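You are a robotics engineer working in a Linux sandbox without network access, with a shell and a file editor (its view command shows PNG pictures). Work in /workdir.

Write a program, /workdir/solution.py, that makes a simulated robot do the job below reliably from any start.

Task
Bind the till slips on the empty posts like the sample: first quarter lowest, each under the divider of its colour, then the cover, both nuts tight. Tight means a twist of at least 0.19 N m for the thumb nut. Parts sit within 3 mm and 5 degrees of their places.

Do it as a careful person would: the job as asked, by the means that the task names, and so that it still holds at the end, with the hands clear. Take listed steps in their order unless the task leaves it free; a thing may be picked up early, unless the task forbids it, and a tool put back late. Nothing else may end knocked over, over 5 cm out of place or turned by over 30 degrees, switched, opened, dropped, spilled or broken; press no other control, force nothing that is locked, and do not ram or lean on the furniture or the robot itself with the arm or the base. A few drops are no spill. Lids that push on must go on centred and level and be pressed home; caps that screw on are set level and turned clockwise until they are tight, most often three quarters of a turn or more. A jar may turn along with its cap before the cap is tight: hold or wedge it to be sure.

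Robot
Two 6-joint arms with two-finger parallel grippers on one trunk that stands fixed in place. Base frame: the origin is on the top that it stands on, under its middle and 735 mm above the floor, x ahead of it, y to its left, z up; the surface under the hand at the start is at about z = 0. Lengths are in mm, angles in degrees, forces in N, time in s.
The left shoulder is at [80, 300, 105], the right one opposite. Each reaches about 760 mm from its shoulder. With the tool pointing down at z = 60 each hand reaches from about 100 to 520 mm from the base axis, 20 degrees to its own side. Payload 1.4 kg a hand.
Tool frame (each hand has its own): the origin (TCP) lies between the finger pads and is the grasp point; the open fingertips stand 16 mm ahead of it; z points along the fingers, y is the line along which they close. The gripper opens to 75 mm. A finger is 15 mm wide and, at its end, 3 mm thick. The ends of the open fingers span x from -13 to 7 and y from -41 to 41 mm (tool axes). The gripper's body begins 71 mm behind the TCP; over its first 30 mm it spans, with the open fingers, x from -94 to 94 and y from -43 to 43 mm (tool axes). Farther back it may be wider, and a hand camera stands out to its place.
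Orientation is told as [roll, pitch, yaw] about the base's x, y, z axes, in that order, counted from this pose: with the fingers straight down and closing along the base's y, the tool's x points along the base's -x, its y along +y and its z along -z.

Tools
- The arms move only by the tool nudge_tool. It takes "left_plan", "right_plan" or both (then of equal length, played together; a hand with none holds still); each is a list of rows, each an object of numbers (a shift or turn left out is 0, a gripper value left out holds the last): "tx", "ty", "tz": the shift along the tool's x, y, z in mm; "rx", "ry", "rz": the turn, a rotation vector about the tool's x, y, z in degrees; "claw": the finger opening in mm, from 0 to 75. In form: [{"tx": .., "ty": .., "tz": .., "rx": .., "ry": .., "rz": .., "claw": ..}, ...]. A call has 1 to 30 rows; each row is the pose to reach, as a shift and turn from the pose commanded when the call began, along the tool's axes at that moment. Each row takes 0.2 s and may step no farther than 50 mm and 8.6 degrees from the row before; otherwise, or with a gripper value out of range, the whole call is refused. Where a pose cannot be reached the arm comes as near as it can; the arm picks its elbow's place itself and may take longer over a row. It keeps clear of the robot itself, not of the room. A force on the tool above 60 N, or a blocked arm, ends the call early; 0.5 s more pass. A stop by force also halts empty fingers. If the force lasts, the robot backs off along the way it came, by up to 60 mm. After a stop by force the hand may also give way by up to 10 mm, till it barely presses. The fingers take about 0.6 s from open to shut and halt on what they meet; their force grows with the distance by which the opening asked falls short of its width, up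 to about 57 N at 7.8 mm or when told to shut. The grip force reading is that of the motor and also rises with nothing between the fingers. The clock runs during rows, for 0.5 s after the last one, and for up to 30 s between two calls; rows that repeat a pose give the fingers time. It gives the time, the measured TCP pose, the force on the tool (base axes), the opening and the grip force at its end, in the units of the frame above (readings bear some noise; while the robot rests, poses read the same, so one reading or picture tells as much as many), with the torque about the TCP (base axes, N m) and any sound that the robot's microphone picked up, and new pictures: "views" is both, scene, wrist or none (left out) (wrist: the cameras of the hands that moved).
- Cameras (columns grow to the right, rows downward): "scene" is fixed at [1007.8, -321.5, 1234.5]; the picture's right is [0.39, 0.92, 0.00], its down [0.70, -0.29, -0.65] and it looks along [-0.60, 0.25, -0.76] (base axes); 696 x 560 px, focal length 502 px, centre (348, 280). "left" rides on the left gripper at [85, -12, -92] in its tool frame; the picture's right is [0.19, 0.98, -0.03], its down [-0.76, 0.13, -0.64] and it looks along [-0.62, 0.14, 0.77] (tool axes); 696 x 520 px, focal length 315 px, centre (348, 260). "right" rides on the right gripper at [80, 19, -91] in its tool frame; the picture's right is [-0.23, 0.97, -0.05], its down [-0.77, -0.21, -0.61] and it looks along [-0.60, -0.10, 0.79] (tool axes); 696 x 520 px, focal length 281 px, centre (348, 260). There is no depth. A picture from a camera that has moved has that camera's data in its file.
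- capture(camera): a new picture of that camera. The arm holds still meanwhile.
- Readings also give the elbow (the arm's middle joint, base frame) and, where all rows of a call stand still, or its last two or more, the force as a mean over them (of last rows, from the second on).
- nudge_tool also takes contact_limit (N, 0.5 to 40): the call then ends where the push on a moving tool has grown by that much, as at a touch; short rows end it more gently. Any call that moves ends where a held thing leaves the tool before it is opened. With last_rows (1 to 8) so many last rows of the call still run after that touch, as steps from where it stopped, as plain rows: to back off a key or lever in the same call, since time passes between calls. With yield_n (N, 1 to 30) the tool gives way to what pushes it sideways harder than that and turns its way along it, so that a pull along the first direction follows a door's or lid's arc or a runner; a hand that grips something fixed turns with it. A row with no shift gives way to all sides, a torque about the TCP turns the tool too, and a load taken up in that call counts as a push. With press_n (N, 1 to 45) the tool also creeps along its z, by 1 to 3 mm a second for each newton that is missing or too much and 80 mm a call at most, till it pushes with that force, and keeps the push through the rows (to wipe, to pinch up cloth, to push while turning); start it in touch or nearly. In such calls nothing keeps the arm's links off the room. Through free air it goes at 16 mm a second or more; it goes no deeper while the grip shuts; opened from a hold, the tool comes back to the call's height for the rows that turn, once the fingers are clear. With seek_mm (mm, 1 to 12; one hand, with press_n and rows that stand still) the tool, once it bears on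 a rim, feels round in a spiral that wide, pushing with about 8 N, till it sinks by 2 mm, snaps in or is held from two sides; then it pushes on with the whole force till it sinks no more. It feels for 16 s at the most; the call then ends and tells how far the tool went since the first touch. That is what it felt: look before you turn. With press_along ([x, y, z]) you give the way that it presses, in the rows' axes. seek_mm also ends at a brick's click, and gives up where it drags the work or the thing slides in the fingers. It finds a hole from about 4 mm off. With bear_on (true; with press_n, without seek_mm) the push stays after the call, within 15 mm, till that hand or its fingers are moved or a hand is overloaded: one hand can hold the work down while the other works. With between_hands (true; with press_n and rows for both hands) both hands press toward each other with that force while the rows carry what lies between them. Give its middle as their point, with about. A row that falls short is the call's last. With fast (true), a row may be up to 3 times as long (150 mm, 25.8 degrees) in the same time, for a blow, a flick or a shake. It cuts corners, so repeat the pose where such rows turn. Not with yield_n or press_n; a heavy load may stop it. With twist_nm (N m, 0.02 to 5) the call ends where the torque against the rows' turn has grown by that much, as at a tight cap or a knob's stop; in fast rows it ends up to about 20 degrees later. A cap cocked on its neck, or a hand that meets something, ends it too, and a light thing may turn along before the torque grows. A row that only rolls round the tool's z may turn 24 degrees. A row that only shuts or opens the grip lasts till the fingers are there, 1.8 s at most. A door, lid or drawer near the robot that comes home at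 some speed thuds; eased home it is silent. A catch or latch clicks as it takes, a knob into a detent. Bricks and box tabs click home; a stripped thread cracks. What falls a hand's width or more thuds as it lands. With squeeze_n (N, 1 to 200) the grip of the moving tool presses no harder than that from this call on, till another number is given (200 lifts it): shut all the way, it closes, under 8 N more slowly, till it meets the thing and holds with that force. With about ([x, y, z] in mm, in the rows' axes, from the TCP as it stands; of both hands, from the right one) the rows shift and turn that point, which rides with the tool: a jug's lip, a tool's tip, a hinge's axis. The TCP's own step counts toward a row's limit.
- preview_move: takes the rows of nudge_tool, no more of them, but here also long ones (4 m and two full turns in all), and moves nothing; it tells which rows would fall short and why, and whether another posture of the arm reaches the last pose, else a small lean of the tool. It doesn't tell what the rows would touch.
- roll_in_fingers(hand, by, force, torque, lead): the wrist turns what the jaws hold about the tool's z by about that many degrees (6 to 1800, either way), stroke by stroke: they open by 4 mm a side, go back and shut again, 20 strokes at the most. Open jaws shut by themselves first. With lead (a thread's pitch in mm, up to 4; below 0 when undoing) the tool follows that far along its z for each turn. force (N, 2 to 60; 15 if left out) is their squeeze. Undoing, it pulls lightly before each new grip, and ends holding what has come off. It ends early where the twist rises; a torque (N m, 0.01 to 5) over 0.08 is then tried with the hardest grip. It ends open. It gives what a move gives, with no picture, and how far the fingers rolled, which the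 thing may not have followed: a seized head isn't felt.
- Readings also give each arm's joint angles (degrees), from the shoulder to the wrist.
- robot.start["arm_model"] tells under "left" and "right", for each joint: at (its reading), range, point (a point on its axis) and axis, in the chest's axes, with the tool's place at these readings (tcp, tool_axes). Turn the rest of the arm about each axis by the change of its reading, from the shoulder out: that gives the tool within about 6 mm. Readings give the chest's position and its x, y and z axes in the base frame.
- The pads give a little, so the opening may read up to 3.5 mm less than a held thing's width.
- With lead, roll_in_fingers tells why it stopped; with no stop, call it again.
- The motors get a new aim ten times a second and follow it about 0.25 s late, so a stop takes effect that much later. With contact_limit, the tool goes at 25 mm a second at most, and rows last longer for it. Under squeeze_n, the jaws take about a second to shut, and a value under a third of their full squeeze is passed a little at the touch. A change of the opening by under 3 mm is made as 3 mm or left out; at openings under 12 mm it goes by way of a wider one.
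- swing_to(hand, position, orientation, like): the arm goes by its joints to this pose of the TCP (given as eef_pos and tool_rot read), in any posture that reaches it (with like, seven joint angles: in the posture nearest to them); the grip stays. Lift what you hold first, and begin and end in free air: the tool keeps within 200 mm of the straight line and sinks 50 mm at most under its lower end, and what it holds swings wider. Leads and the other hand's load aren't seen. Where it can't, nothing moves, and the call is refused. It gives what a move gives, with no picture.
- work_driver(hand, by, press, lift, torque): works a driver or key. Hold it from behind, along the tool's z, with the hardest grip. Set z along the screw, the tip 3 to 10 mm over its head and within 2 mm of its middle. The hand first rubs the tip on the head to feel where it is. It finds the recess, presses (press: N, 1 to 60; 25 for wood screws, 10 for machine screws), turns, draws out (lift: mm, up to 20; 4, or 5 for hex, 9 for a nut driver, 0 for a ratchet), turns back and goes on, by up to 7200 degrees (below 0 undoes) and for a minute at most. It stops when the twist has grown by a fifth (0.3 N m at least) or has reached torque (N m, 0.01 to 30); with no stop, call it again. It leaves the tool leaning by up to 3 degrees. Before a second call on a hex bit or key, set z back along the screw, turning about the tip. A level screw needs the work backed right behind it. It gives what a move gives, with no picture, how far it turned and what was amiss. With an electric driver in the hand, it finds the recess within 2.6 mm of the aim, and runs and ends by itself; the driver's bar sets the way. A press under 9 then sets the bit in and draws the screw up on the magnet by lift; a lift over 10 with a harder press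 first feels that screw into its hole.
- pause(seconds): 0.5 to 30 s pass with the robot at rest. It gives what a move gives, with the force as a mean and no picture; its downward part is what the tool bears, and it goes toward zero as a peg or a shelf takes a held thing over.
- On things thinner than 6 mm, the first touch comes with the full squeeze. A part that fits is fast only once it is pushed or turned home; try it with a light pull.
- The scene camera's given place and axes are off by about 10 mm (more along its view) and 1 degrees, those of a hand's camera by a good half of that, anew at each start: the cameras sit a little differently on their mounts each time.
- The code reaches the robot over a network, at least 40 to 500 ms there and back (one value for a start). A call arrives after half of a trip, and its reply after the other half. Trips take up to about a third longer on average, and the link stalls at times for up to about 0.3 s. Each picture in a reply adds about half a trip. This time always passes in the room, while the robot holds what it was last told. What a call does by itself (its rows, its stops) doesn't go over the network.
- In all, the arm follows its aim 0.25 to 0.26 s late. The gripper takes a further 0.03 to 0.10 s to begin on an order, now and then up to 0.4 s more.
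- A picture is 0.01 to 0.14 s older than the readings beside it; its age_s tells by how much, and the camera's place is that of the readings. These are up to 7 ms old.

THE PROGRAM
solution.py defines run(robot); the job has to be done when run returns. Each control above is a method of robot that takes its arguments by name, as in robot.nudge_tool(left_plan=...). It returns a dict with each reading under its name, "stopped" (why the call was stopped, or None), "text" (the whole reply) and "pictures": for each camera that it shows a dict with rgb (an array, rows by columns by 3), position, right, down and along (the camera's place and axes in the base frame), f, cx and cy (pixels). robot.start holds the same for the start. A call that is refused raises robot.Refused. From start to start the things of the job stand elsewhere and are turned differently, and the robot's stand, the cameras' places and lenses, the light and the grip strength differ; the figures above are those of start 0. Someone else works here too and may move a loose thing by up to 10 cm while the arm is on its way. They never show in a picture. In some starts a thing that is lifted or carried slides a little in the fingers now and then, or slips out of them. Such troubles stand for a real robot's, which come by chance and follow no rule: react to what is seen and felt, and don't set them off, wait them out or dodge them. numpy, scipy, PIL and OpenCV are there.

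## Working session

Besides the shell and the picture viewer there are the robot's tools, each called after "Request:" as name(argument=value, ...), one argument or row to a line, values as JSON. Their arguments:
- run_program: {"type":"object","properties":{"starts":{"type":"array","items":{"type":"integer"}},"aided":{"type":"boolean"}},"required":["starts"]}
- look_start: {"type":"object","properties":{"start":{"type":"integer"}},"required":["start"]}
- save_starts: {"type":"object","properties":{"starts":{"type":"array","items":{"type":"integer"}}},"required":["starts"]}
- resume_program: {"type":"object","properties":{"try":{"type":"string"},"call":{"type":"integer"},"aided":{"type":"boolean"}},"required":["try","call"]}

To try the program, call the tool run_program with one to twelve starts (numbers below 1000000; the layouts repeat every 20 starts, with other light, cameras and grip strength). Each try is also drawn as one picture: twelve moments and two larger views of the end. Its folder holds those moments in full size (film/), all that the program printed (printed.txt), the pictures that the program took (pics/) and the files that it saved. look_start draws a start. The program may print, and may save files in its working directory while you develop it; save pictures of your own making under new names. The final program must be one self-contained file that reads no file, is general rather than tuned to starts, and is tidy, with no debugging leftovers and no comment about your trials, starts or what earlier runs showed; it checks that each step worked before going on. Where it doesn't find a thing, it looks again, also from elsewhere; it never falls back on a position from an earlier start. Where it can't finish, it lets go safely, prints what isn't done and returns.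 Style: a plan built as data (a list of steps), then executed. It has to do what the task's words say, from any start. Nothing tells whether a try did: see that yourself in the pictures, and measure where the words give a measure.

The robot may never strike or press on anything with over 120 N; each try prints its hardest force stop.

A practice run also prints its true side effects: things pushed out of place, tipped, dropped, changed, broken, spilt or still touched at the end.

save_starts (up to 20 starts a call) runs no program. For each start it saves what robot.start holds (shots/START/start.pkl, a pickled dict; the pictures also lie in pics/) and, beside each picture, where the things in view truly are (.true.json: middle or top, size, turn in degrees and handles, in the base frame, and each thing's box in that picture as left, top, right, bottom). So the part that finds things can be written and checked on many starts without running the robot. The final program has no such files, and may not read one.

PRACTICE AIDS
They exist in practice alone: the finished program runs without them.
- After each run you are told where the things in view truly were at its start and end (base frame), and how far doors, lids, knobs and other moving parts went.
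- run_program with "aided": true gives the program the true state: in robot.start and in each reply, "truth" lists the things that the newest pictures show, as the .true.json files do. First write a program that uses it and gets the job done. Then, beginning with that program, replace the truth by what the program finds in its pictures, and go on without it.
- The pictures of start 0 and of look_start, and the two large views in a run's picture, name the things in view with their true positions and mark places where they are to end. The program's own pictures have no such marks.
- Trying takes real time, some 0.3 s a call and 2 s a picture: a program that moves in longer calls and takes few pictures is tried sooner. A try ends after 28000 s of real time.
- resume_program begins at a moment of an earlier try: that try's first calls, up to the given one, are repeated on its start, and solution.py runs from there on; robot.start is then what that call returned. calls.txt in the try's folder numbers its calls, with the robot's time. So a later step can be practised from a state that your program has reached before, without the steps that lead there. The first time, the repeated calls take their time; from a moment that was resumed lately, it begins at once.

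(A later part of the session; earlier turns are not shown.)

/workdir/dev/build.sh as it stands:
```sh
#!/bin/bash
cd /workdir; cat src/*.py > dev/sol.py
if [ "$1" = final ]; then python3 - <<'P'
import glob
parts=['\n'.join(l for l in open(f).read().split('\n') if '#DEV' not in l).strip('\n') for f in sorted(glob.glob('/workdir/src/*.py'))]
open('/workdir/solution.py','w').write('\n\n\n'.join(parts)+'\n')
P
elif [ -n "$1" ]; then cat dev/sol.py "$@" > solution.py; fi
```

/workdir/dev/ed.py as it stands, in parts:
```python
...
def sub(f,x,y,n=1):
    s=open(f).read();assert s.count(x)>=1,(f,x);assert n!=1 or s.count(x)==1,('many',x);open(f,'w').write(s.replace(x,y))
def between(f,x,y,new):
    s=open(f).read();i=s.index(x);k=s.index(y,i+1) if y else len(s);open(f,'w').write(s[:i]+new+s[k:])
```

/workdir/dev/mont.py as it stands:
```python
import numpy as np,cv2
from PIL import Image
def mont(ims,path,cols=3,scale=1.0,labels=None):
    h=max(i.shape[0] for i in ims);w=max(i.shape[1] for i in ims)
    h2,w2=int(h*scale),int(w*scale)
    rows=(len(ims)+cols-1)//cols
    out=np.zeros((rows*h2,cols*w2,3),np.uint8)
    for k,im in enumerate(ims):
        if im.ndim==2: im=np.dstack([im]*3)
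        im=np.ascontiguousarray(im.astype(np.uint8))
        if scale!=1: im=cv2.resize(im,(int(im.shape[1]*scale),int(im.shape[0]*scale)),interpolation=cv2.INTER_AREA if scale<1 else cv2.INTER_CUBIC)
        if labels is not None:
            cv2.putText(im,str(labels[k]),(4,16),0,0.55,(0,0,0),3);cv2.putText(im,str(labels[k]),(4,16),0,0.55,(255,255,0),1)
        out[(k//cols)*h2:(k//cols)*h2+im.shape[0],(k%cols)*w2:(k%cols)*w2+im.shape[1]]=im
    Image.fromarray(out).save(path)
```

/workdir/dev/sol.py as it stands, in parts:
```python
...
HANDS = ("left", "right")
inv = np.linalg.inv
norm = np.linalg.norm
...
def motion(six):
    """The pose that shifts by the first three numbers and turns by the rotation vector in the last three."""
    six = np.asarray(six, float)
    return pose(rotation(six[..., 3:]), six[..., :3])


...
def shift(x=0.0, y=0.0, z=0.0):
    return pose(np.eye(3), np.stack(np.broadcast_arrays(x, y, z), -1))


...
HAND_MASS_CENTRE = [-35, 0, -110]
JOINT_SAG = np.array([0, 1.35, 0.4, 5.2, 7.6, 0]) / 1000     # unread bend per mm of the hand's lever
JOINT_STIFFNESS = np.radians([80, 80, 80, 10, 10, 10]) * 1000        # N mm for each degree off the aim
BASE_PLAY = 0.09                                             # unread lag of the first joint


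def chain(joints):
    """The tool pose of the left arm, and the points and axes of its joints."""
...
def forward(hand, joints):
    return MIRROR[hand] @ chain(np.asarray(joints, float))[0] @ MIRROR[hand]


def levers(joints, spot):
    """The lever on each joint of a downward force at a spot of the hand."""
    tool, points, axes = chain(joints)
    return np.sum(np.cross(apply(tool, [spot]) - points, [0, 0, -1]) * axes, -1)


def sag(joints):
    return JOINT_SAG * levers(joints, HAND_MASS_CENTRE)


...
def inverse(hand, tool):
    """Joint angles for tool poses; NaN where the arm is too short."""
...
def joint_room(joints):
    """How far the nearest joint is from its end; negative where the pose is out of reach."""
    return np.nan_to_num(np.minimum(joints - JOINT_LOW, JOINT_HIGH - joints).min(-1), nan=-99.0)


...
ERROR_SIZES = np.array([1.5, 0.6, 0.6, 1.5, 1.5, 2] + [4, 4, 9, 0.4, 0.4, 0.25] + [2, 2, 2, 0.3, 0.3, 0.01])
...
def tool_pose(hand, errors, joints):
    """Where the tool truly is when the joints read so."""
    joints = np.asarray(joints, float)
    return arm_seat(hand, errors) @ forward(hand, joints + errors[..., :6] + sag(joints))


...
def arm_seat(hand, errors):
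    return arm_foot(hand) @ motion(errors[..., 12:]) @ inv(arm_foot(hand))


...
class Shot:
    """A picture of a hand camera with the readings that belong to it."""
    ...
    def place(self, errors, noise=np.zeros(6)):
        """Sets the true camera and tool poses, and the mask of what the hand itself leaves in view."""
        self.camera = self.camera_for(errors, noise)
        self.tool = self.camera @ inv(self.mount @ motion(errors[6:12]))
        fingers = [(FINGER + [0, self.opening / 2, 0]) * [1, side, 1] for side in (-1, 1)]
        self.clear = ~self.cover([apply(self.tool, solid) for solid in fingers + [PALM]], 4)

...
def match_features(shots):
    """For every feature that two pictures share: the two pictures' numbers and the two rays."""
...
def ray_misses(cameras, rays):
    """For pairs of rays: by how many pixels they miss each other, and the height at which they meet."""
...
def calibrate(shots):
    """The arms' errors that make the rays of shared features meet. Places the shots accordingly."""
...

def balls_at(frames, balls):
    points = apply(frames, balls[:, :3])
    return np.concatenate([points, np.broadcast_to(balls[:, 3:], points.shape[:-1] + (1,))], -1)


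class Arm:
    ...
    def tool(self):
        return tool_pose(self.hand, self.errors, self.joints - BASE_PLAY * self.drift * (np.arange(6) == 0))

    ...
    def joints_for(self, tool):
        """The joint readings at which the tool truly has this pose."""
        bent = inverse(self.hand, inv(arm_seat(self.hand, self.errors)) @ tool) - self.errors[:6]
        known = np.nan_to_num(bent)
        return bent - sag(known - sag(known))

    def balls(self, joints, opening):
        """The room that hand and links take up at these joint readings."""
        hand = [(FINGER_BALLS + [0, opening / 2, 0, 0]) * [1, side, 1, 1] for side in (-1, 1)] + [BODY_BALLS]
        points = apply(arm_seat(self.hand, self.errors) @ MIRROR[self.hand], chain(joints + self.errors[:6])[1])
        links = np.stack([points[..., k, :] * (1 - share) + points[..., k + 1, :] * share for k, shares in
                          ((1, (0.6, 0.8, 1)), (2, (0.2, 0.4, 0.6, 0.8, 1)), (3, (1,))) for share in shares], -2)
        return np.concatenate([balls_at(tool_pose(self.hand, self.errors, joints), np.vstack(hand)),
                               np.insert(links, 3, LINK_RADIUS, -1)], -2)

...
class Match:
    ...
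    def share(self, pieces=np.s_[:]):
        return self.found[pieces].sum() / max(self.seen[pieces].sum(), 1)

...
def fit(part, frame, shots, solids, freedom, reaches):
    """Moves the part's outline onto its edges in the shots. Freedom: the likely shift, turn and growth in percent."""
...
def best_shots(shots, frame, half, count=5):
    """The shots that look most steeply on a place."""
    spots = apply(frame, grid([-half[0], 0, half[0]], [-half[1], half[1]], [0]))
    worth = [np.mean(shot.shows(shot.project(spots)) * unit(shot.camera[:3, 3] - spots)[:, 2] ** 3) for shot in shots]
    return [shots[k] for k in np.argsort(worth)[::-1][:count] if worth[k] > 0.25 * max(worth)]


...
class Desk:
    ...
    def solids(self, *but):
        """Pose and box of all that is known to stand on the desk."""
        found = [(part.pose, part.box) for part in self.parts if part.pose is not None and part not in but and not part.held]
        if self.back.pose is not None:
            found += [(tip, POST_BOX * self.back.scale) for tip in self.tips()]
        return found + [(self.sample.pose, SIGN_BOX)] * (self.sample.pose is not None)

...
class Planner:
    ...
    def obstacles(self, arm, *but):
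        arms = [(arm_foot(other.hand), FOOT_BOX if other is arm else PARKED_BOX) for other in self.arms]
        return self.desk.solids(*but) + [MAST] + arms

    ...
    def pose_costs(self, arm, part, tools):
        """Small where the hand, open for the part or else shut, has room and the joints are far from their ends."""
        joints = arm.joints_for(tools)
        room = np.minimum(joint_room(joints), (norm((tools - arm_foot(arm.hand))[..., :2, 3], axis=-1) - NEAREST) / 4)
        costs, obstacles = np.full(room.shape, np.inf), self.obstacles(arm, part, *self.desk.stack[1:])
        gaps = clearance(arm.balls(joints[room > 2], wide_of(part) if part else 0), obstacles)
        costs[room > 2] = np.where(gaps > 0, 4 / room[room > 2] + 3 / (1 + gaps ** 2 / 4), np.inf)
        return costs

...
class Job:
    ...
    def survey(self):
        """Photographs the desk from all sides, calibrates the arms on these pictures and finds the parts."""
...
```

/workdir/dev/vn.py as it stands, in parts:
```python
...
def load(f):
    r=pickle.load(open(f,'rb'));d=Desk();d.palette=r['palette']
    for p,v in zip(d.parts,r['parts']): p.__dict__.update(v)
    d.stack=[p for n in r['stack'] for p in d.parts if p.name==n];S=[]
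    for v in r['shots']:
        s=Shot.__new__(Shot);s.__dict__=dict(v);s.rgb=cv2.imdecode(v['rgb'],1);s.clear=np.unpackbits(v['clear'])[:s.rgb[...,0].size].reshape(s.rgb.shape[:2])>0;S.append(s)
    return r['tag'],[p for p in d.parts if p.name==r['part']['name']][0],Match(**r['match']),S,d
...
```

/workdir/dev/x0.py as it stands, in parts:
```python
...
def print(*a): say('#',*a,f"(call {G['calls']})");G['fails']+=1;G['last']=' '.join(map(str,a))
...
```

Request:
run_program(
  starts=[114,115,116],
  aided=true,
)

```text
start 114: the program ran to its end; ended at 259 s after 124 calls; force stops 0; side effects: none; picture: runs/039_start114/film.png
truly, at the start (base frame, mm): file back middle [408.0, 112.0, 35.0], turned 150.0 degrees; yellow slip bundle middle [412.0, 243.0, 5.0], turned -15.0 degrees; yellow divider middle [243.0, -30.0, 9.0], turned 145.0 degrees; green slip bundle middle [552.0, 549.0, 4.0], turned 165.0 degrees; green divider middle [485.0, -157.0, 13.0], turned -130.0 degrees; blue slip bundle middle [522.0, 408.0, 5.0], turned -76.0 degrees; blue divider middle [293.0, -155.0, 12.0], turned -52.0 degrees; pink slip bundle middle [571.0, 239.0, 5.0], turned 110.0 degrees; pink divider middle [304.0, -163.0, 8.0], turned -117.0 degrees; file cover middle [475.0, -116.0, 10.0], turned 166.0 degrees; thumb nut middle [501.0, -2.0, 7.0], turned 167.0 degrees; thumb nut middle [552.0, 49.0, 7.0], turned 87.0 degrees; finished slip file middle [390.0, 420.0, 37.0], turned 81.0 degrees; sample sign middle [313.0, 433.0, 53.0], turned 84.0 degrees; black desk pad middle [417.0, 150.0, -2.0], turned 84.0 degrees; wooden rest middle [467.0, -160.0, 4.0], turned 101.0 degrees
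truly, at the end (base frame, mm): file back middle [408.0, 112.0, 35.0], turned 150.0 degrees; yellow slip bundle middle [412.0, 243.0, 5.0], turned -15.0 degrees; yellow divider middle [243.0, -30.0, 9.0], turned 145.0 degrees; green slip bundle middle [552.0, 549.0, 4.0], turned 165.0 degrees; green divider middle [485.0, -157.0, 13.0], turned -130.0 degrees; blue slip bundle middle [522.0, 408.0, 5.0], turned -76.0 degrees; blue divider middle [293.0, -155.0, 12.0], turned -52.0 degrees; pink slip bundle middle [571.0, 239.0, 5.0], turned 110.0 degrees; pink divider middle [304.0, -163.0, 8.0], turned -117.0 degrees; file cover middle [475.0, -116.0, 10.0], turned 166.0 degrees; thumb nut middle [501.0, -2.0, 7.0], turned 167.0 degrees; thumb nut middle [552.0, 49.0, 7.0], turned 87.0 degrees; sample sign middle [313.0, 433.0, 53.0], turned 84.0 degrees; finished slip file middle [390.0, 420.0, 37.0], turned 81.0 degrees

start 115: the program ran to its end; ended at 228 s after 124 calls; force stops 0; side effects: none; picture: runs/039_start115/film.png
truly, at the start (base frame, mm): file back middle [338.0, -67.0, 29.0], turned 85.0 degrees; yellow slip bundle middle [484.0, 188.0, 0.0], turned 15.0 degrees; yellow divider middle [289.0, -290.0, 2.0], turned -117.0 degrees; green slip bundle middle [508.0, 294.0, 0.0], turned 6.0 degrees; green divider middle [448.0, -380.0, 8.0], turned -32.0 degrees; blue slip bundle middle [473.0, 71.0, 0.0], turned -170.0 degrees; blue divider middle [233.0, -182.0, 6.0], turned 97.0 degrees; pink slip bundle middle [458.0, -166.0, 0.0], turned 94.0 degrees; pink divider middle [228.0, -379.0, 7.0], turned -51.0 degrees; file cover middle [452.0, -316.0, 6.0], turned 172.0 degrees; thumb nut middle [375.0, 67.0,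 2.0], turned 49.0 degrees; thumb nut middle [410.0, -39.0, 2.0], turned 105.0 degrees; wooden rest middle [446.0, -363.0, 0.0], turned 85.0 degrees; finished slip file middle [353.0, 186.0, 31.0], turned 82.0 degrees; wooden rest middle [281.0, -307.0, 1.0], turned 86.0 degrees; sample sign middle [279.0, 197.0, 46.0], turned 85.0 degrees
truly, at the end (base frame, mm): file back middle [338.0, -67.0, 29.0], turned 85.0 degrees; yellow slip bundle middle [484.0, 188.0, 0.0], turned 15.0 degrees; yellow divider middle [289.0, -290.0, 2.0], turned -117.0 degrees; green slip bundle middle [508.0, 294.0, 0.0], turned 6.0 degrees; green divider middle [448.0, -380.0, 8.0], turned -32.0 degrees; blue slip bundle middle [473.0, 71.0, 0.0], turned -170.0 degrees; blue divider middle [233.0, -182.0, 6.0], turned 97.0 degrees; pink slip bundle middle [458.0, -166.0, 0.0], turned 94.0 degrees; pink divider middle [228.0, -379.0, 7.0], turned -51.0 degrees; file cover middle [452.0, -316.0, 6.0], turned 172.0 degrees; thumb nut middle [375.0, 67.0, 2.0], turned 49.0 degrees; thumb nut middle [410.0, -39.0, 2.0], turned 105.0 degrees; wooden rest middle [281.0, -307.0, 1.0], turned 86.0 degrees; sample sign middle [279.0, 197.0, 46.0], turned 85.0 degrees; finished slip file middle [353.0, 186.0, 31.0], turned 82.0 degrees; wooden rest middle [446.0, -363.0, 0.0], turned 85.0 degrees

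start 116: the program ran to its end; ended at 215 s after 124 calls; force stops 0; side effects: none; picture: runs/039_start116/film.png
truly, at the start (base frame, mm): file back middle [310.0, 198.0, 36.0], turned 128.0 degrees; yellow slip bundle middle [378.0, 466.0, 5.0], turned -1.0 degrees; yellow divider middle [260.0, 50.0, 10.0], turned -175.0 degrees; green slip bundle middle [371.0, 606.0, 4.0], turned -71.0 degrees; green divider middle [441.0, -192.0, 2.0], turned 90.0 degrees; blue slip bundle middle [436.0, 74.0, 5.0], turned -179.0 degrees; blue divider middle [270.0, -47.0, 10.0], turned -174.0 degrees; pink slip bundle middle [391.0, 370.0, 5.0], turned 6.0 degrees; pink divider middle [194.0, -128.0, 8.0], turned 8.0 degrees; file cover middle [438.0, -21.0, 10.0], turned 7.0 degrees; thumb nut middle [447.0, 315.0, 7.0], turned 102.0 degrees; thumb nut middle [282.0, 326.0, 7.0], turned 54.0 degrees; black desk pad middle [328.0, 204.0, -2.0], turned 97.0 degrees; finished slip file middle [248.0, 446.0, 38.0], turned 94.0 degrees; wooden rest middle [443.0, -67.0, 4.0], turned 97.0 degrees; sample sign middle [175.0, 443.0, 50.0], turned 97.0 degrees
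truly, at the end (base frame, mm): file back middle [310.0, 198.0, 36.0], turned 128.0 degrees; yellow slip bundle middle [378.0, 466.0, 5.0], turned -1.0 degrees; yellow divider middle [260.0, 50.0, 10.0], turned -175.0 degrees; green slip bundle middle [371.0, 606.0, 4.0], turned -71.0 degrees; green divider middle [441.0, -192.0, 2.0], turned 90.0 degrees; blue slip bundle middle [436.0, 74.0, 5.0], turned -179.0 degrees; blue divider middle [270.0, -47.0, 10.0], turned -174.0 degrees; pink slip bundle middle [391.0, 370.0, 5.0], turned 6.0 degrees; pink divider middle [194.0, -128.0, 8.0], turned 8.0 degrees; file cover middle [438.0, -21.0, 10.0], turned 7.0 degrees; thumb nut middle [447.0, 315.0, 7.0], turned 102.0 degrees; thumb nut middle [282.0, 326.0, 7.0], turned 54.0 degrees; sample sign middle [175.0, 443.0, 50.0], turned 97.0 degrees; finished slip file middle [248.0, 446.0, 38.0], turned 94.0 degrees; black desk pad middle [328.0, 204.0, -2.0], turned 97.0 degrees; wooden rest middle [276.0, -45.0, 4.0], turned 97.0 degrees
```

```bash
cd /workdir/dev; cat > sw1.py <<'E'
from vn import *
from scipy.optimize import least_squares
def unsh(v):
    s=Shot.__new__(Shot);s.__dict__=dict(v);s.rgb=cv2.imdecode(v['rgb'],1);s.clear=np.unpackbits(v['clear'])[:s.rgb[...,0].size].reshape(s.rgb.shape[:2])>0;return s
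if __name__=='__main__':
  res=[]
  for run in sorted(glob.glob('/workdir/runs/039*')):
    V,out,E,start=pickle.load(open(run+'/sweep.pkl','rb'));V=[unsh(v) for v in V];W=[unsh(o[0]) for o in out]
    numbers,rays=match_features(V+W);cams=np.array([s.camera for s in V+W])
    for k,(s,o) in enumerate(zip(W,out)):
        sel=(numbers[:,0]==20+k)&(numbers[:,1]<20)
        if sel.sum()<40: continue
        def f(x):
            c=cams.copy();t=s.tool[:3,3];c[20+k]=shift(*t)@motion(x)@shift(*-t)@s.camera
            return np.r_[ray_misses(c[numbers[sel]],rays[sel])[:,0],x[3:]/.15]
        x=np.zeros(6)
        for fs in (5,1,.5): x=least_squares(f,x,loss='cauchy',f_scale=fs).x
        ja=np.delete(o[1][s.hand+'_joint angles'],2)
        res.append((run[-3:],s.hand,s.joints,ja,x,E[s.hand],sel.sum()))
  pickle.dump(res,open('sw1.pkl','wb'))
E
time python3 sw1.py; python3 - <<'E' | sed 's/  */ /g'
import pickle,numpy as np
np.set_printoptions(precision=1,suppress=True,linewidth=200,floatmode='fixed')
for r in pickle.load(open('sw1.pkl','rb')):
    if (r[0],r[1][0]) in (('114','l'),('115','r'),('116','r')): print(r[0],r[1][0],r[2][:4].round().astype(int),'read-ik',(r[3]-r[2])[1:4],'dpos',r[4][:3],'rot %.1f'%np.linalg.norm(r[4][3:]))
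E
```

```text
114 l [30 17 80 83] read-ik [-0.0 0.2 -0.2] dpos [2.5 1.0 0.5] rot 1.0
114 l [30 25 68 84] read-ik [-0.0 0.2 -0.2] dpos [1.9 1.2 0.2] rot 1.0
114 l [30 31 60 85] read-ik [-0.0 0.1 -0.2] dpos [1.0 0.4 0.5] rot 1.0
114 l [30 35 54 84] read-ik [-0.0 0.1 -0.1] dpos [0.6 0.1 0.1] rot 1.0
114 l [30 39 48 84] read-ik [-0.0 0.1 -0.2] dpos [ 2.7 -0.2 -0.5] rot 1.0
114 l [30 42 43 85] read-ik [-0.1 0.2 -0.3] dpos [ 5.8 -0.7 -0.6] rot 1.1
114 l [30 46 37 85] read-ik [-0.1 0.4 -0.2] dpos [ 8.8 -0.8 -2.5] rot 1.0
114 l [30 49 32 85] read-ik [-0.3 0.6 -0.4] dpos [11.1 -1.2 -2.7] rot 1.1
114 l [30 52 27 84] read-ik [-0.1 0.2 -0.3] dpos [13.3 -0.5 -3.0] rot 1.0
114 l [ 0 22 79 56] read-ik [-0.2 0.3 -0.4] dpos [ 2.1 1.0 -2.3] rot 0.7
114 l [ 0 30 68 60] read-ik [-0.2 0.4 -0.4] dpos [ 1.9 0.5 -2.7] rot 0.7
114 l [ 0 35 60 63] read-ik [-0.2 0.4 -0.4] dpos [ 2.2 0.5 -3.1] rot 0.7
114 l [ 0 39 54 65] read-ik [-0.3 0.5 -0.5] dpos [ 4.5 0.1 -3.7] rot 0.7
114 l [ 0 42 47 68] read-ik [-0.3 0.7 -0.5] dpos [ 5.3 1.3 -3.6] rot 0.3
114 l [ 0 45 42 71] read-ik [-0.4 0.8 -0.7] dpos [ 7.8 0.9 -4.6] rot 0.2
114 l [ 0 48 37 73] read-ik [-0.3 0.8 -0.6] dpos [10.6 0.8 -5.0] rot 0.0
114 l [ 0 51 32 75] read-ik [-0.5 1.0 -0.7] dpos [11.8 1.4 -4.8] rot 0.3
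114 l [ 0 55 25 78] read-ik [-0.8 1.9 -1.2] dpos [14.1 0.9 -5.2] rot 0.0
115 r [30 17 81 83] read-ik [-0.1 0.2 -0.1] dpos [ 1.7 -1.2 0.6] rot 0.8
115 r [30 26 68 84] read-ik [-0.0 0.2 -0.1] dpos [0.8 0.1 0.1] rot 0.8
115 r [30 32 60 84] read-ik [-0.1 0.3 -0.2] dpos [ 1.1 -0.9 -0.4] rot 0.8
115 r [30 36 54 85] read-ik [-0.2 0.3 -0.2] dpos [ 2.0 -0.7 -0.9] rot 0.8
115 r [30 40 48 85] read-ik [-0.1 0.3 -0.2] dpos [ 5.0 0.0 -1.7] rot 0.9
115 r [30 43 43 84] read-ik [-0.2 0.3 -0.2] dpos [ 8.0 -0.4 -2.6] rot 0.9
115 r [30 46 37 85] read-ik [-0.1 0.4 -0.3] dpos [10.9 -1.0 -3.3] rot 0.8
115 r [30 49 32 85] read-ik [-0.2 0.5 -0.3] dpos [13.8 -1.7 -4.3] rot 0.9
115 r [30 52 27 84] read-ik [-0.1 0.4 -0.3] dpos [15.6 -0.1 -5.1] rot 1.0
115 r [ 0 23 80 56] read-ik [ 0.0 0.1 -0.2] dpos [ 1.1 -0.4 -1.1] rot 0.0
116 r [30 15 81 83] read-ik [ 0.1 -0.1 0.1] dpos [3.4 0.7 3.3] rot 1.0
116 r [30 24 68 84] read-ik [-0.0 -0.0 -0.0] dpos [2.5 0.9 2.7] rot 0.9
116 r [30 30 60 84] read-ik [-0.0 0.0 -0.0] dpos [1.8 0.9 2.3] rot 0.9
116 r [30 34 54 84] read-ik [-0.1 0.1 -0.0] dpos [2.0 0.5 1.7] rot 0.9
116 r [30 38 48 84] read-ik [-0.1 0.2 -0.1] dpos [1.4 0.3 0.8] rot 0.9
116 r [30 41 43 83] read-ik [ 0.1 -0.1 -0.0] dpos [ 1.0 -0.8 0.1] rot 0.9
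116 r [30 44 37 83] read-ik [ 0.0 -0.2 0.1] dpos [-3.0 1.8 -1.6] rot 1.2
116 r [30 46 34 83] read-ik [-0.0 0.0 0.0] dpos [-5.3 2.6 -2.6] rot 1.5
116 r [30 50 27 83] read-ik [-0.0 -0.0 -0.1] dpos [-9.5 4.1 -4.5] rot 1.6
real	0m33.460s
user	0m44.885s
sys	0m4.274s
```

```bash
cd /workdir/dev; cat > sw2.py <<'E'
from sw1 import *
import sol
Q0=np.array([0,26,76,79,90,0.]);P=dict(cap=10.,ord=np.inf,q0=Q0,on=1)
def stray(errors,joints):
    c=(chain(P['q0'])[0]-chain(P['q0']+errors[...,:6])[0])[...,:3,3]*P['on']
    tool,points,axes=chain(joints)
    J=np.concatenate([np.cross(axes,tool[...,None,:3,3]-points),axes],-1)
    d=np.degrees((c[...,None,:]@inv(J)[...,:3,:])[...,0,:])
    return d/np.maximum(norm(d,P['ord'],axis=-1,keepdims=True)/P['cap'],1)
def tp(hand,errors,joints):
    joints=np.asarray(joints,float);return arm_seat(hand,errors)@forward(hand,joints+errors[...,:6]+sag(joints)+stray(errors,joints))
sol.tool_pose=tp
if __name__=='__main__':
  res=[]
  for run in sorted(glob.glob('/workdir/runs/039*')):
    V,out,E,start=pickle.load(open(run+'/sweep.pkl','rb'));V=[unsh(v) for v in V];W=[unsh(o[0]) for o in out]
    for s in V: s.place(np.zeros(18))
    E=calibrate(V);print(run[-3:],*[np.r_[e[:6],e[12:]] for e in E.values()],start['left_joint angles'])
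    for s in W: s.place(E[s.hand])
    numbers,rays=match_features(V+W);cams=np.array([s.camera for s in V+W])
    for k,(s,o) in enumerate(zip(W,out)):
        sel=(numbers[:,0]==20+k)&(numbers[:,1]<20)
        if sel.sum()<60: continue
        def f(x):
            c=cams.copy();t=s.tool[:3,3];c[20+k]=shift(*t)@motion(x)@shift(*-t)@s.camera
            m=ray_misses(c[numbers[sel]],rays[sel])[:,0]
            return np.r_[np.sign(m)*fs*np.sqrt(np.log1p((m/fs)**2)),x[3:]/.1]
        x=np.zeros(6)
        for fs in (5,1,.5): x=least_squares(f,x).x
        res.append((run[-3:],s.hand,s.joints,s.tool[:3,3]+x[:3],x,E[s.hand],sel.sum()))
  pickle.dump(res,open('sw2.pkl','wb'))
E
python3 sw2.py | sed 's/  */ /g'; cat > sw3.py <<'E'
from sw2 import *
R=pickle.load(open('sw2.pkl','rb'))
def D(): return np.array([r[3]-tp(r[1],r[5],r[2])[:3,3] for r in R])
for o,caps in ((np.inf,(8,8.6,9,9.5,10,10.5,11.5)),(2,(10,11,11.5,12,13,14.3))):
    print(o,*['%.1f:%.2f'%(c,(P.update(cap=c,ord=o),np.sqrt((D()**2).sum(1).mean()))[1]) for c in caps])
E
python3 sw3.py
```

```text
114 [ 0.4 -0.3 -0.4 -4.3 0.7 2.7 -0.1 -1.3 5.8 -0.0 0.4 -0.0] [-0.6 0.2 0.5 -2.0 -1.5 3.6 0.1 1.3 3.6 -0.2 -0.4 0.0] [0.4, 25.9, 0.0, 74.8, 80.2, 89.8, 0.4]
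115 [ 0.3 0.2 -0.0 0.0 1.2 5.5 0.5 -1.7 10.1 0.1 -0.1 -0.0] [-0.9 0.1 -0.2 -5.5 -1.3 1.2 -0.5 1.7 7.5 -0.4 0.1 0.0] [0.4, 26.1, 0.0, 72.7, 82.6, 89.7, 0.4]
116 [ 0.0 -0.2 0.3 -2.7 0.2 -4.3 0.3 -0.2 5.4 -0.2 0.4 0.0] [-0.5 0.4 0.1 3.7 -1.1 -4.2 -0.3 0.2 3.6 -0.0 -0.4 0.0] [0.4, 25.8, 0.0, 77.3, 79.0, 89.9, 0.5]
inf 8.0:2.30 8.6:1.95 9.0:1.78 9.5:1.65 10.0:1.62 10.5:1.68 11.5:1.98
2 10.0:2.27 11.0:1.82 11.5:1.69 12.0:1.62 13.0:1.68 14.3:2.01
```

```bash
cd /workdir/dev
cat > sw3.py <<'E'
from sw2 import *
R=pickle.load(open('sw2.pkl','rb'))
def D(): return np.array([r[3]-tp(r[1],r[5],r[2])[:3,3] for r in R])
d=D();last=None
for r,x in zip(R,d):
    k=(r[0],r[1][0],int(round(r[2][0],-1)))
    if k!=last: print('\n',*k,end=': ');last=k
    if round(r[2][2]) not in (67,68,69,47,48,49,36,37,38): print('%.0f'%r[2][2],x,end=' ')
E
python3 sw3.py | sed 's/  */ /g'
```

```text
 114 l 30: 80 [-0.4 0.7 -0.7] 60 [-0.9 -0.7 -0.1] 54 [-0.9 -1.1 0.1] 43 [-1.1 -0.8 -0.8] 32 [-1.8 0.4 -1.6] 27 [-1.2 0.9 -1.6] 
 114 l 0: 79 [0.6 0.6 0.2] 60 [1.1 0.1 0.1] 54 [ 2.0 0.1 -0.4] 42 [ 1.5 1.6 -1.4] 
 114 r 30: 80 [0.1 0.1 0.3] 60 [0.0 0.4 0.2] 54 [-0.1 0.5 0.4] 43 [0.1 0.4 0.2] 39 [-0.1 0.8 0.1] 32 [0.2 0.8 0.9] 28 [0.3 0.5 0.3] 
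 114 r 0: 79 [-0.1 -0.2 0.8] 
 115 l 30: 80 [ 0.1 -0.7 -0.1] 60 [-0.4 -0.2 -0.2] 54 [-0.7 -0.3 0.2] 43 [-0.7 -0.7 -0.1] 32 [-0.7 -0.8 0.2] 27 [-0.4 -0.9 0.4] 
 115 l 0: 79 [-0.7 -0.5 0.2] 60 [-0.6 -1.1 -0.5] 42 [-0.6 -0.7 -0.4] 32 [-0.8 -0.3 -0.1] 26 [-0.8 -0.6 -0.3] 
 115 r 30: 81 [-0.5 -1.1 -0.2] 60 [-0.6 -0.4 -0.2] 54 [ 0.5 0.1 -0.4] 43 [ 0.4 0.7 -1.0] 32 [-0.7 -0.3 -1.2] 27 [-2.1 1.4 -1.0] 
 115 r 0: 80 [ 0.7 0.1 -0.1] 
 116 l 30: 80 [-0.2 0.3 0.3] 60 [-0.3 0.5 0.5] 54 [-0.5 -0.2 0.6] 43 [-0.4 0.3 0.4] 39 [0.0 0.5 0.0] 33 [-0.3 -0.1 0.3] 30 [ 0.1 -0.2 0.6] 
 116 l 0: 79 [0.6 0.4 0.0] 
 116 r 30: 81 [0.5 0.5 0.2] 60 [-0.4 0.1 0.4] 54 [-0.2 -0.3 0.4] 43 [-0.2 -0.4 -0.0] 34 [-3.0 3.3 -2.2] 27 [-3.7 5.0 -3.4] 
```

```bash
cd /workdir; (for f in runs/02[3-9]*/log.txt runs/030*/log.txt runs/038*/log.txt; do grep '^# ' $f | sed "s|^# [^:]*: ||; s| (call.*||; s|\$| $(basename $(dirname $f))|"; done; for f in runs/03[12]*/printed.txt; do sed "s|^[^:]*: ||; s|\$| $(basename $(dirname $f))|" $f; done) | grep -E "between the fingers|in the hand|does not sit|close on" | uniq | sed 's/_start/_/' | awk '{r=$NF; $NF=""; a[$0]=a[$0]" "r} END{for(k in a) print k":"a[k]}' | sort; grep -h -iE "left the|slip|leaves" runs/0[23]*/log.txt | grep '!' | sed 's/.*\] //' | cut -c1-140 | sort | uniq -c | sort -rn | head -5;  grep -v settle runs/038_start86056/log.txt | sed -n '/set the first nut/,/run the first/p' | cut -c1-130 | head -8
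```

```text
the blue bundle is not between the fingers : 028_108
the fingers did not close on the first nut : 024_101 030_114
the fingers did not close on the green bundle : 025_108
the fingers did not close on the pink bundle : 032_15309
the first nut does not sit on the file : 024_100 038_63814 032_63814
the first nut is not seen in the hand : 038_86056 032_86056
the green bundle is not between the fingers : 025_108 028_108 031_3484
the green bundle is not seen in the hand : 031_3484
the green divider is not between the fingers : 025_102 025_106
the pink bundle is not between the fingers : 032_15309 032_52793 032_86056
the pink bundle is not seen in the hand : 032_63814
the pink divider is not seen in the hand : 029_115
the second nut is not seen in the hand : 024_101
the yellow bundle is not between the fingers : 025_108 028_108
the yellow divider is not seen in the hand : 028_113
      3 0.0 stopped in row 4 (left hand): the held thing left the tool; the commanded pose is now the measured one
      1 0.0 stopped in row 6 (left hand): the held thing left the tool; the commanded pose is now the measured one
      1 0.0 stopped in row 3 (left hand): the held thing left the tool; the commanded pose is now the measured one
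      1 0.0 stopped in row 17 (left hand): the held thing left the tool; the commanded pose is now the measured one
      1 0.0 stopped in row 11 (left hand): the held thing left the tool; the commanded pose is now the measured one
## set the first nut on its post call 421
    leg first nut left off 0 lean 0 roll 0 last True cost 0.5 at [290.8 317.9  13.7] call 421
 68 confirm first nut [ 0.4 -1.1 -1.2  0.0 -0.0  0.0] sh 0.75 1.00 n 28 dt 0.29 
    ! left 819.3 call 428 5 [ 2.2  7.4 -7.4 -2.3  0.5 -0.4] [  3.3  -5.3 134.5  51.5  90.0 -96.0] 33.6 
    down short 3.5 at [ 2.4  7.6 -3.5] F [-0.4, -0.4, 6.9]
    ! left 820.3 call 429 1 [ 2.5  8.9 -7.5 -2.7  0.6 -0.9] [  3.4  -5.3 134.5  51.0  90.0 -95.4] 22.3 
 69 held first nut [ 0.9 -0.5  0.0 -0.3 -0.2 -0.0] sh 0.14 0.50 n 13 dt 0.44 NO
# set the first nut on its post: the first nut is not seen in the hand (call 431)
```

```bash
cd /workdir; grep -v settle runs/038_start86056/log.txt | sed -n '/set the first nut/,/run the first/p' | cut -c1-130 | sed -n 9,16p; head -2 runs/038_start86056/log.txt | cut -c1-100; grep -E "^    (sample|back)" runs/038_start86056/log.txt; cd dev; python3 vn.py 038_start86056 68 69 70 71
```

```text
    put short -0.2 at [ 1.3 -0.1  0.2] F [0.5, -0.3, -0.8]
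    leg first nut left off 0 lean 0 roll 0 last True cost 0.4 at [357.9 317.3  13.8] call 436
 70 confirm first nut [ 0.4 -0.7 -0.0 -0.0  0.0  0.0] sh 0.06 0.17 n 28 dt 0.15 NO
 71 confirm first nut [ 0.8 -3.5 -0.2  0.0 -0.0  0.0] sh 0.19 0.17 n 28 dt 0.32 NO
 72 found first nut [  9.8  -0.9   0.5   0.1   0.2 -15.0] sh 1.00 1.00 n 84 dt 0.34 
    leg first nut left off 0 lean 0 roll 0 last True cost 1.2 at [367.6 319.0  14.2] call 451
 73 confirm first nut [ 0.4 -1.5 -1.5  0.1  0.0  0.0] sh 1.00 1.00 n 28 dt 0.33 
    down short -0.1 at [ 0.8 -1.3  0.1] F [0.9, -0.6, -0.5]
    settle [-0.9 -0.3 -0.5 -0.0 -0.1  0.1] True
    settle [ 0.3  0.4  0.5 -0.0  0.1 -0.0] False
    sample [260.9 439.5  61.6] 91.0 0.0 1.06
    back [313.1 189.3   5.5] 126.0 0.0 1.06
```

View /workdir/v/a.png

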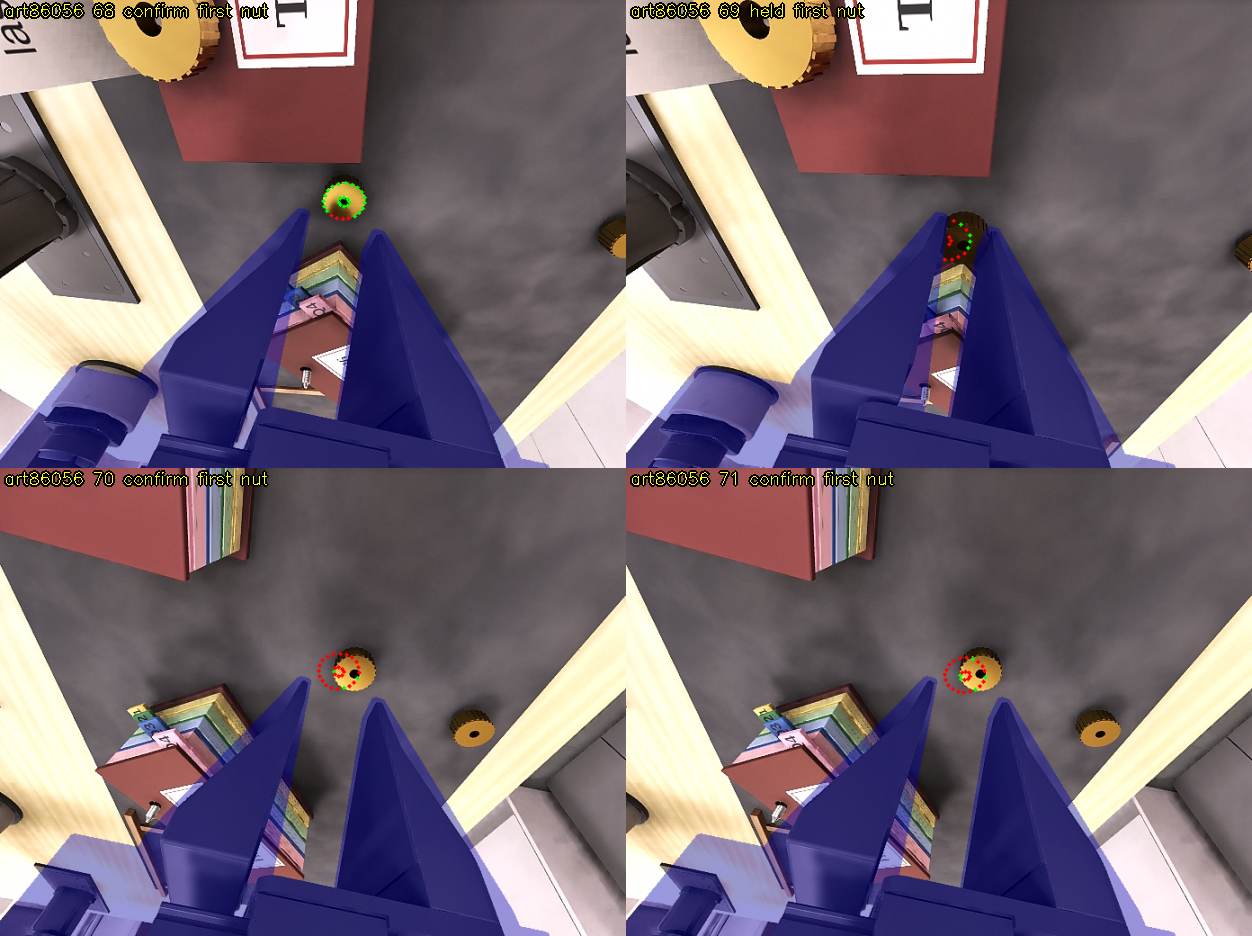

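```bash
cd /workdir/dev; cat ed.py | head -20; cat plan.sh; cat t15.py | cut -c1-220; cat t11.py | cut -c1-200 | head -30; ls cal | head -5
```

```text
g,c,a,v,d,p,j=['/workdir/src/'+n+'.py' for n in '10_geometry 20_calibration 30_arm 40_vision 50_desk 55_planning 60_job'.split()]
def sub(f,x,y,n=1):
    s=open(f).read();assert s.count(x)>=1,(f,x);assert n!=1 or s.count(x)==1,('many',x);open(f,'w').write(s.replace(x,y))
def between(f,x,y,new):
    s=open(f).read();i=s.index(x);k=s.index(y,i+1) if y else len(s);open(f,'w').write(s[:i]+new+s[k:])
cd /workdir; python3 dev/t15.py "$@" > /tmp/o.txt; python3 - <<'EOF'
import re
for l in open('/tmp/o.txt'):
    x=l.strip().split(' | ');y='|'.join(s for s in x[1:] if re.search(r'!!|SHOVE|\((1[3-9]|[2-9]\d)\)',s))
    if y: print(x[0],y)
EOF
import sys,pickle,time,os,traceback;sys.path.insert(0,'/workdir/dev')
os.environ['OMP_NUM_THREADS']='1';os.environ['OPENBLAS_NUM_THREADS']='1'
from sol import *
from mont import mont
cv2.setNumThreads(1)
def load(n):
    _,e,truth=pickle.load(open(f'/workdir/dev/cal/{n}.pkl','rb'));d,_=pickle.load(open(f'/workdir/dev/cal/desk{n}.pkl','rb'))
    d.stack=[d.back];d.map_ground();arms=[]
    for h in HANDS:
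        a=Arm.__new__(Arm);a.hand=h;a.errors=reseated(h,e[h],d.change);a.load=a.grip=None;a.opening=75;a.aim=forward(h,PARKED);arms.append(a)
    return d,arms,Planner(d,arms)
def gs(g): return f"{apply(g,[[0,0,16]])[0,0]:.0f}/{np.degrees(np.arcsin(g[2,0])):.0f}"+('r' if abs(g[2,1])>.02 else '')
def one(n):
    d,arms,P=load(n);out=f'{n}';g=d.ground;t=time.time()
    im=(np.dstack([g.of('rough'),g.of('desk')*.4,g.of('padded')*.6])*255).astype(np.uint8)
    def draw(p,c): cv2.polylines(im,[cv2.convexHull(np.int32((apply(p.pose,grid(*p.box.T))[:,:2]-g.corner)[:,::-1]/2))],True,c)
    for p in d.parts: draw(p,(255,255,255))
    def go(a,T,k):
        q=a.column(a.joints_for(T))[k];P.route(a,q);a.aim=forward(a.hand,q)
    def move(p,aside):
        nonlocal out
        for o in d.lying_on(p): move(o,True)
        out+=' | '+p.name[0]+p.kind[0].upper()+'*'*aside
        for k in range(4):
            L=P.leg(p,aside)
            if not L or (n==103 and p.name=='pink bundle' and k==0):
                a,s,e=P.shove(p);out+=f" SHOVE {a.hand} {s[:3,3].round()} {e[:3,3].round()} lean {180-tilt_of(s):.0f} {a.joints_for(s).round()}";go(a,s,6);p.pose=shift(*unit((e-s)[:3,3])*40)@p.pose;continue
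            a=L.arm;out+=f" {a.hand[0].upper()}{gs(L.grip)}"+(f"({L.cost:.0f})" if L.cost>8 else '')
            go(a,p.pose@L.grip,0);a.load,a.grip,p.held=p,L.grip,True;go(a,L.place@L.grip,14 if L.last else 0);a.load=None;p.held=False
            p.pose=L.place
            if not L.last: draw(p,(255,255,0))
            if L.last or aside: return
    for p in [x for pair in zip(d.bundles,d.dividers) for x in pair]+[d.cover]+d.nuts:
        try: move(p,False)
        except Trouble as x: out+=f' !!{x}';arms[0].load=arms[1].load=None
        p.pose=d.seats(p)[0];d.stack.append(p)
        if p.kind=='nut':
            try: a,G=P.stroke(p);out+=f" S{a.hand[0]}{len(G)}/{180-tilt_of(G[0]):.0f}"
            except Trouble as x: out+=f' !!{x}'
    return out.replace('-0','0').replace('0/0','')+f' t={time.time()-t:.0f}',im[:,120:680]
if __name__=='__main__':
    from multiprocessing import Pool
    ns=list(map(int,sys.argv[1:])) or list(range(100,120));R=Pool(2).map(one,ns)
    for o,_ in R: print(o)
    mont([r[1] for r in R],'/workdir/v/a.png',4,.68,ns)
import sys,pickle,time,os,traceback;sys.path.insert(0,'/workdir/dev')
os.environ['OMP_NUM_THREADS']='1';os.environ['OPENBLAS_NUM_THREADS']='1'
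from sol import *
from mont import mont
cv2.setNumThreads(1)
np.set_printoptions(precision=1,suppress=True,linewidth=200)
def tname(p): return {'bundle':p.colour+' slip bundle','divider':p.name,'cover':'file cover','back':'file back','sample':'finished slip file','nut':'thumb nut'}[p.kind]
def one(n):
    shots,e,truth=pickle.load(open(f'/workdir/dev/cal/{n}.pkl','rb'));d=Desk();t=time.time();msg=''
    try: d.identify(shots)
    except Exception as x: msg=repr(x) if isinstance(x,Trouble) else traceback.format_exc()[-300:]
    t=time.time()-t
    step=2.;V=[s.top_view(shift(z=8),DESK[0],step,(DESK[1]-DESK[0])/step) for s in shots]
    I=np.array([v[0] for v in V]);Q=np.array([v[1] for v in V]);im=np.take_along_axis(I,Q.argmax(0)[None,...,None],0)[0].copy()
    rows=[];res={}
    for p in d.parts:
        if p.pose is None: continue
        m=d.refit(p,shots);res[p.name]=fit.last
        for x,f,s in zip(apply(p.pose,p.outline()[:,:3]*p.scale),m.found,m.seen): cv2.circle(im,tuple(map(int,((x[:2]-DESK[0])/step)[::-1])),1,(0,0,255) if not s else (0,255,0) if f>s/2 else (255,0,0)
        c=apply(p.pose,[p.box.mean(0)])[0]
        u=min([u for u in truth if u['name']==tname(p)],key=lambda u:norm(c-u['centre']))
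        rows.append((p,c,np.array(u['centre']),0 if p.kind=='nut' else (yaw_of(p.pose)-u['yaw']+180)%360-180,tilt_of(p.pose)-min(u['tilt'],180-u['tilt']),m))
    if len(rows)<5: return f'{n} {msg}',im[:,40:680]
    k=[i for i,r in enumerate(rows) if r[0].kind not in('back','sample')]
    A=np.array([np.r_[r[1][:2],1] for r in rows]);D=np.array([r[2]-r[1] for r in rows]);k2=[i for i in k if norm(D[i]-np.median(D[k],0))<9];D-=A@np.linalg.lstsq(A[k2],D[k2],rcond=None)[0];y=np.median(
    out=f"{n} t={t:.0f} scale {d.cover.scale:.3f} true {np.mean([u['size'][0] for u in truth if 'bundle' in u['name']])/148:.3f} minshare {min(r[5].share() for r in rows):.2f} "+msg
    for i,r in enumerate(rows):
        if (i in k and norm(D[i])>1.6) or norm(D[i,:2])>(9 if r[0].kind=='sample' else 1.6) or (abs(r[3]-y)>1.2 and r[0].kind!='nut') or abs(r[4])>2.5 or r[5].share()<(.5 if r[0].kind=='sample' else .
    if not msg: d.change=d.level()
    d.ground=getattr(d,'ground',None);pickle.dump((d,res),open(f'/workdir/dev/cal/desk{n}.pkl','wb'))
100.pkl
101.pkl
102.pkl
103.pkl
104.pkl
```

```bash
cd /workdir/dev; cp -r ../src src_v1; python3 - <<'E'
from ed import *
sub(g,'''BASE_PLAY = 0.09                                             # unread lag of the first joint
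''','''BASE_PLAY = 0.09                                             # unread lag of the first joint
HOME = np.array([0, 26, 76, 79, 90, 0.0])                    # here the tool's place reads true in spite of the joints' offsets
LARGEST_TRIM = 10.0
''')
sub(g,'''def sag(joints):
    return JOINT_SAG * levers(joints, HAND_MASS_CENTRE)
''','''def unread(offsets, joints):
    """How far the joints stand off their readings: by their offsets, their sag, and the trim that evens these out at HOME."""
    tool, points, axes = chain(joints)
    rates = np.concatenate([np.cross(axes, tool[..., None, :3, 3] - points), axes], -1) + 1e-9 * np.eye(6)
    miss = (chain(HOME)[0] - chain(HOME + offsets)[0])[..., None, :3, 3]
    trim = np.degrees(miss @ inv(rates)[..., :3, :])[..., 0, :]
    trim /= np.maximum(np.abs(trim).max(-1, keepdims=True) / LARGEST_TRIM, 1)
    return offsets + JOINT_SAG * levers(joints, HAND_MASS_CENTRE) + trim
''')
sub(c,'joints + errors[..., :6] + sag(joints))','joints + unread(errors[..., :6], joints))')
between(a,'        bent = inverse(self.hand, inv(arm_seat','\n    def balls','''        true = inverse(self.hand, inv(arm_seat(self.hand, self.errors)) @ tool)
        joints, near = true.copy(), joint_room(true) > -2 * LARGEST_TRIM
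        for _ in range(4):
            joints[near] = true[near] - unread(self.errors[:6], joints[near])
        return joints
''')
sub(a,'chain(joints + self.errors[:6])[1])','chain(joints)[1])')
sub(p,'self.obstacles(arm, part, *self.desk.stack[1:])','self.obstacles(arm, part)')
E
./build.sh; grep -n "sag(" ../src/*.py; grep -l "cal/{" *.py | head; cat > recal.py <<'E'
import os;os.environ['OMP_NUM_THREADS']='1';os.environ['OPENBLAS_NUM_THREADS']='1'
import pickle
from sol import *
cv2.setNumThreads(1)
np.set_printoptions(precision=1,suppress=True,linewidth=200,floatmode='fixed')
def one(n):
    shots,e,truth=pickle.load(open(f'cal/{n}.pkl','rb'))
    for s in shots: s.place(np.zeros(18))
    e=calibrate(shots);pickle.dump((shots,e,truth),open(f'cal/{n}.pkl','wb'));return [e[h] for h in HANDS]
if __name__=='__main__':
    from multiprocessing import Pool
    E=np.array(Pool(2).map(one,range(100,120)));np.set_printoptions(precision=2);print(E.mean(0));print(E.std(0))
E
time python3 recal.py
```

```text
cal_all.py
t10.py
t11.py
t12.py
t15.py
t18.py
t4.py
t5.py
[[-0.02  0.07  0.15 -0.52 -0.12  0.50 -0.29  1.55  3.02  0.05  0.02 -0.00  0.06 -0.35  5.48  0.05  0.04 -0.00]
 [-0.16  0.22  0.07 -0.51 -0.39 -0.61  0.38 -0.30  1.00  0.11  0.12  0.03 -0.06  0.35  5.35 -0.07 -0.04  0.00]]
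[[0.36 0.32 0.30 1.87 1.24 2.31 2.53 3.67 5.49 0.39 0.38 0.13 0.25 0.47 3.07 0.11 0.20 0.00]
 [0.41 0.22 0.24 2.33 1.18 2.20 3.19 3.46 6.04 0.28 0.30 0.12 0.25 0.47 2.51 0.12 0.20 0.00]]
real	0m49.172s
user	1m20.939s
sys	0m8.789s
```

```bash
cd /workdir/dev; cat > ev.py <<'E'
import os;os.environ['OMP_NUM_THREADS']='1';os.environ['OPENBLAS_NUM_THREADS']='1'
from sw1 import *
cv2.setNumThreads(1)
rows=[r for r in pickle.load(open('res.pkl','rb')) if 'bundle' in r[3]]
runs={int(r[0].split('start')[1]):r[0] for r in rows if os.path.exists(f'/workdir/runs/{r[0]}/survey.pkl')}
VAR={'old':list(ERROR_SIZES),'new':[.5,.4,.4,2.3,1.5,2.5,4,4,7,.4,.4,.2,1,1,2,.2,.2,.01],'tight':[.5,.4,.4,2.3,1.5,2.5,4,4,7,.4,.4,.2,.5,.5,.7,.03,.03,.01]}
def one(run):
    V=[unsh(v) for _,_,v in pickle.load(open(f'/workdir/runs/{run}/survey.pkl','rb'))[1]]
    n0=load(f'/workdir/runs/{run}/n000.pkl')[4]
    A=pickle.load(open(sorted(glob.glob(f'/workdir/runs/{run}/state*.pkl'))[0],'rb'))[0]
    s=V[1];ref=arm_seat('left',A[0]['errors'])@forward('left',s.joints+A[0]['errors'][:6]+JOINT_SAG*levers(s.joints,HAND_MASS_CENTRE))@s.mount@motion(A[0]['errors'][6:12])
    for s in V: s.place(np.zeros(18))
    M=match_features(V);sol.match_features=lambda s:M;out={}
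    for k,sizes in VAR.items():
        sol.ERROR_SIZES=np.array(sizes);E=calibrate(V);ch=V[1].camera@inv(ref);out[k]=[]
        for r in rows:
            if r[0]!=run: continue
            t,p,m,S,d=load(f'/workdir/runs/{run}/{r[1]}');P=[x for x in n0.parts if x.name==p.name][0].pose
            a=fit(p,ch@P,best_shots(V,ch@P,p.size/2),[(ch@f,b) for f,b in n0.solids() if f is not P],(4,4,3,2,2,3,.01),(6,4,2,1.5,1))
            S[0].place(E[S[0].hand]);b=fit(p,a.pose,S,[(ch@f,b) for f,b in d.solids(p)],(9,9,4,1,1,4,.01),(12,9,6,4,3,2,1.5,1))
            if a.share()>.7 and b.share()>.7: out[k].append(np.r_[r[4],(b.pose-a.pose)[:3,3],r[5],int(run.split('start')[1])])
    return out
if __name__=='__main__':
    from multiprocessing import Pool
    R=Pool(2).map(one,list(runs.values()));pickle.dump(R,open('ev.pkl','wb'));np.set_printoptions(precision=2)
    for k in VAR:
        X=np.array([x for r in R for x in r[k]]);print(k,len(X),'mean',X[:,6:9].mean(0),'std',X[:,6:9].std(0),'pct',np.percentile(norm(X[:,6:9],axis=1),[50,90,100]),'v1',np.percentile(norm(X[:,9:12],axis=1),[50,90,100]))
    np.set_printoptions(precision=1)
    for x in X[norm(X[:,6:9],axis=1)>3]: print(x)
E
time python3 ev.py | sed 's/  */ /g'
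```

```text
old 97 mean [ 0.49 -0.07 0.26] std [1.08 1.29 0.75] pct [1.31 2.66 6.22] v1 [ 1.54 6.38 11.07]
new 97 mean [ 0.42 -0.07 0.20] std [1.11 1.29 0.68] pct [1.26 2.55 6.36] v1 [ 1.54 6.38 11.07]
tight 97 mean [ 0.35 -0.11 0.08] std [1.15 1.34 0.62] pct [1.25 2.84 6.35] v1 [ 1.54 6.38 11.07]
[ 33.9 50.8 47.1 77.2 92.8 32.1 3.3 0.7 -0.1 2.4 2.4 -0.1 106.0]
[ -16.2 65.2 30.0 71.8 112.6 -115.8 -3.1 5.1 2.0 -2.5 6.0 3.3 108.0]
[ -4.6 64.3 29.8 83.4 68.4 92.9 -0.5 5.8 2.6 -1.1 5.4 4.1 108.0]
[ -6.9 62.1 32.4 82.8 68.3 91.2 -1.3 4.5 2.4 -0.5 4.5 3.4 108.0]
[ 7.5 47.9 52.0 80.2 89.0 14.5 4.0 -3.3 0.3 3.8 3.7 0.1 111.0]
[-32.1 59.9 32.6 70.0 65.9 -44.6 -0.8 -3.4 -0.2 -7.4 3.9 1.7 114.0]
[-32.3 54.9 41.0 65.8 66.0 -45.0 -1.7 -2.7 -0.8 -3.9 1.5 0.8 114.0]
[ -31.8 62.7 27.0 72.7 66.0 -44.2 0.0 -3.5 1.1 -9.3 5.6 2.2 63814.0]
[ -32.1 53.7 43.5 64.4 66.0 -44.4 -3.2 -1.4 -0.1 -3.5 2.5 0.9 63814.0]
[ -32.0 56.6 38.0 67.0 66.0 -44.6 -1.3 -3.4 0.4 -5.4 2.0 1.4 63814.0]
real	1m23.092s
user	2m22.597s
sys	0m14.477s
```

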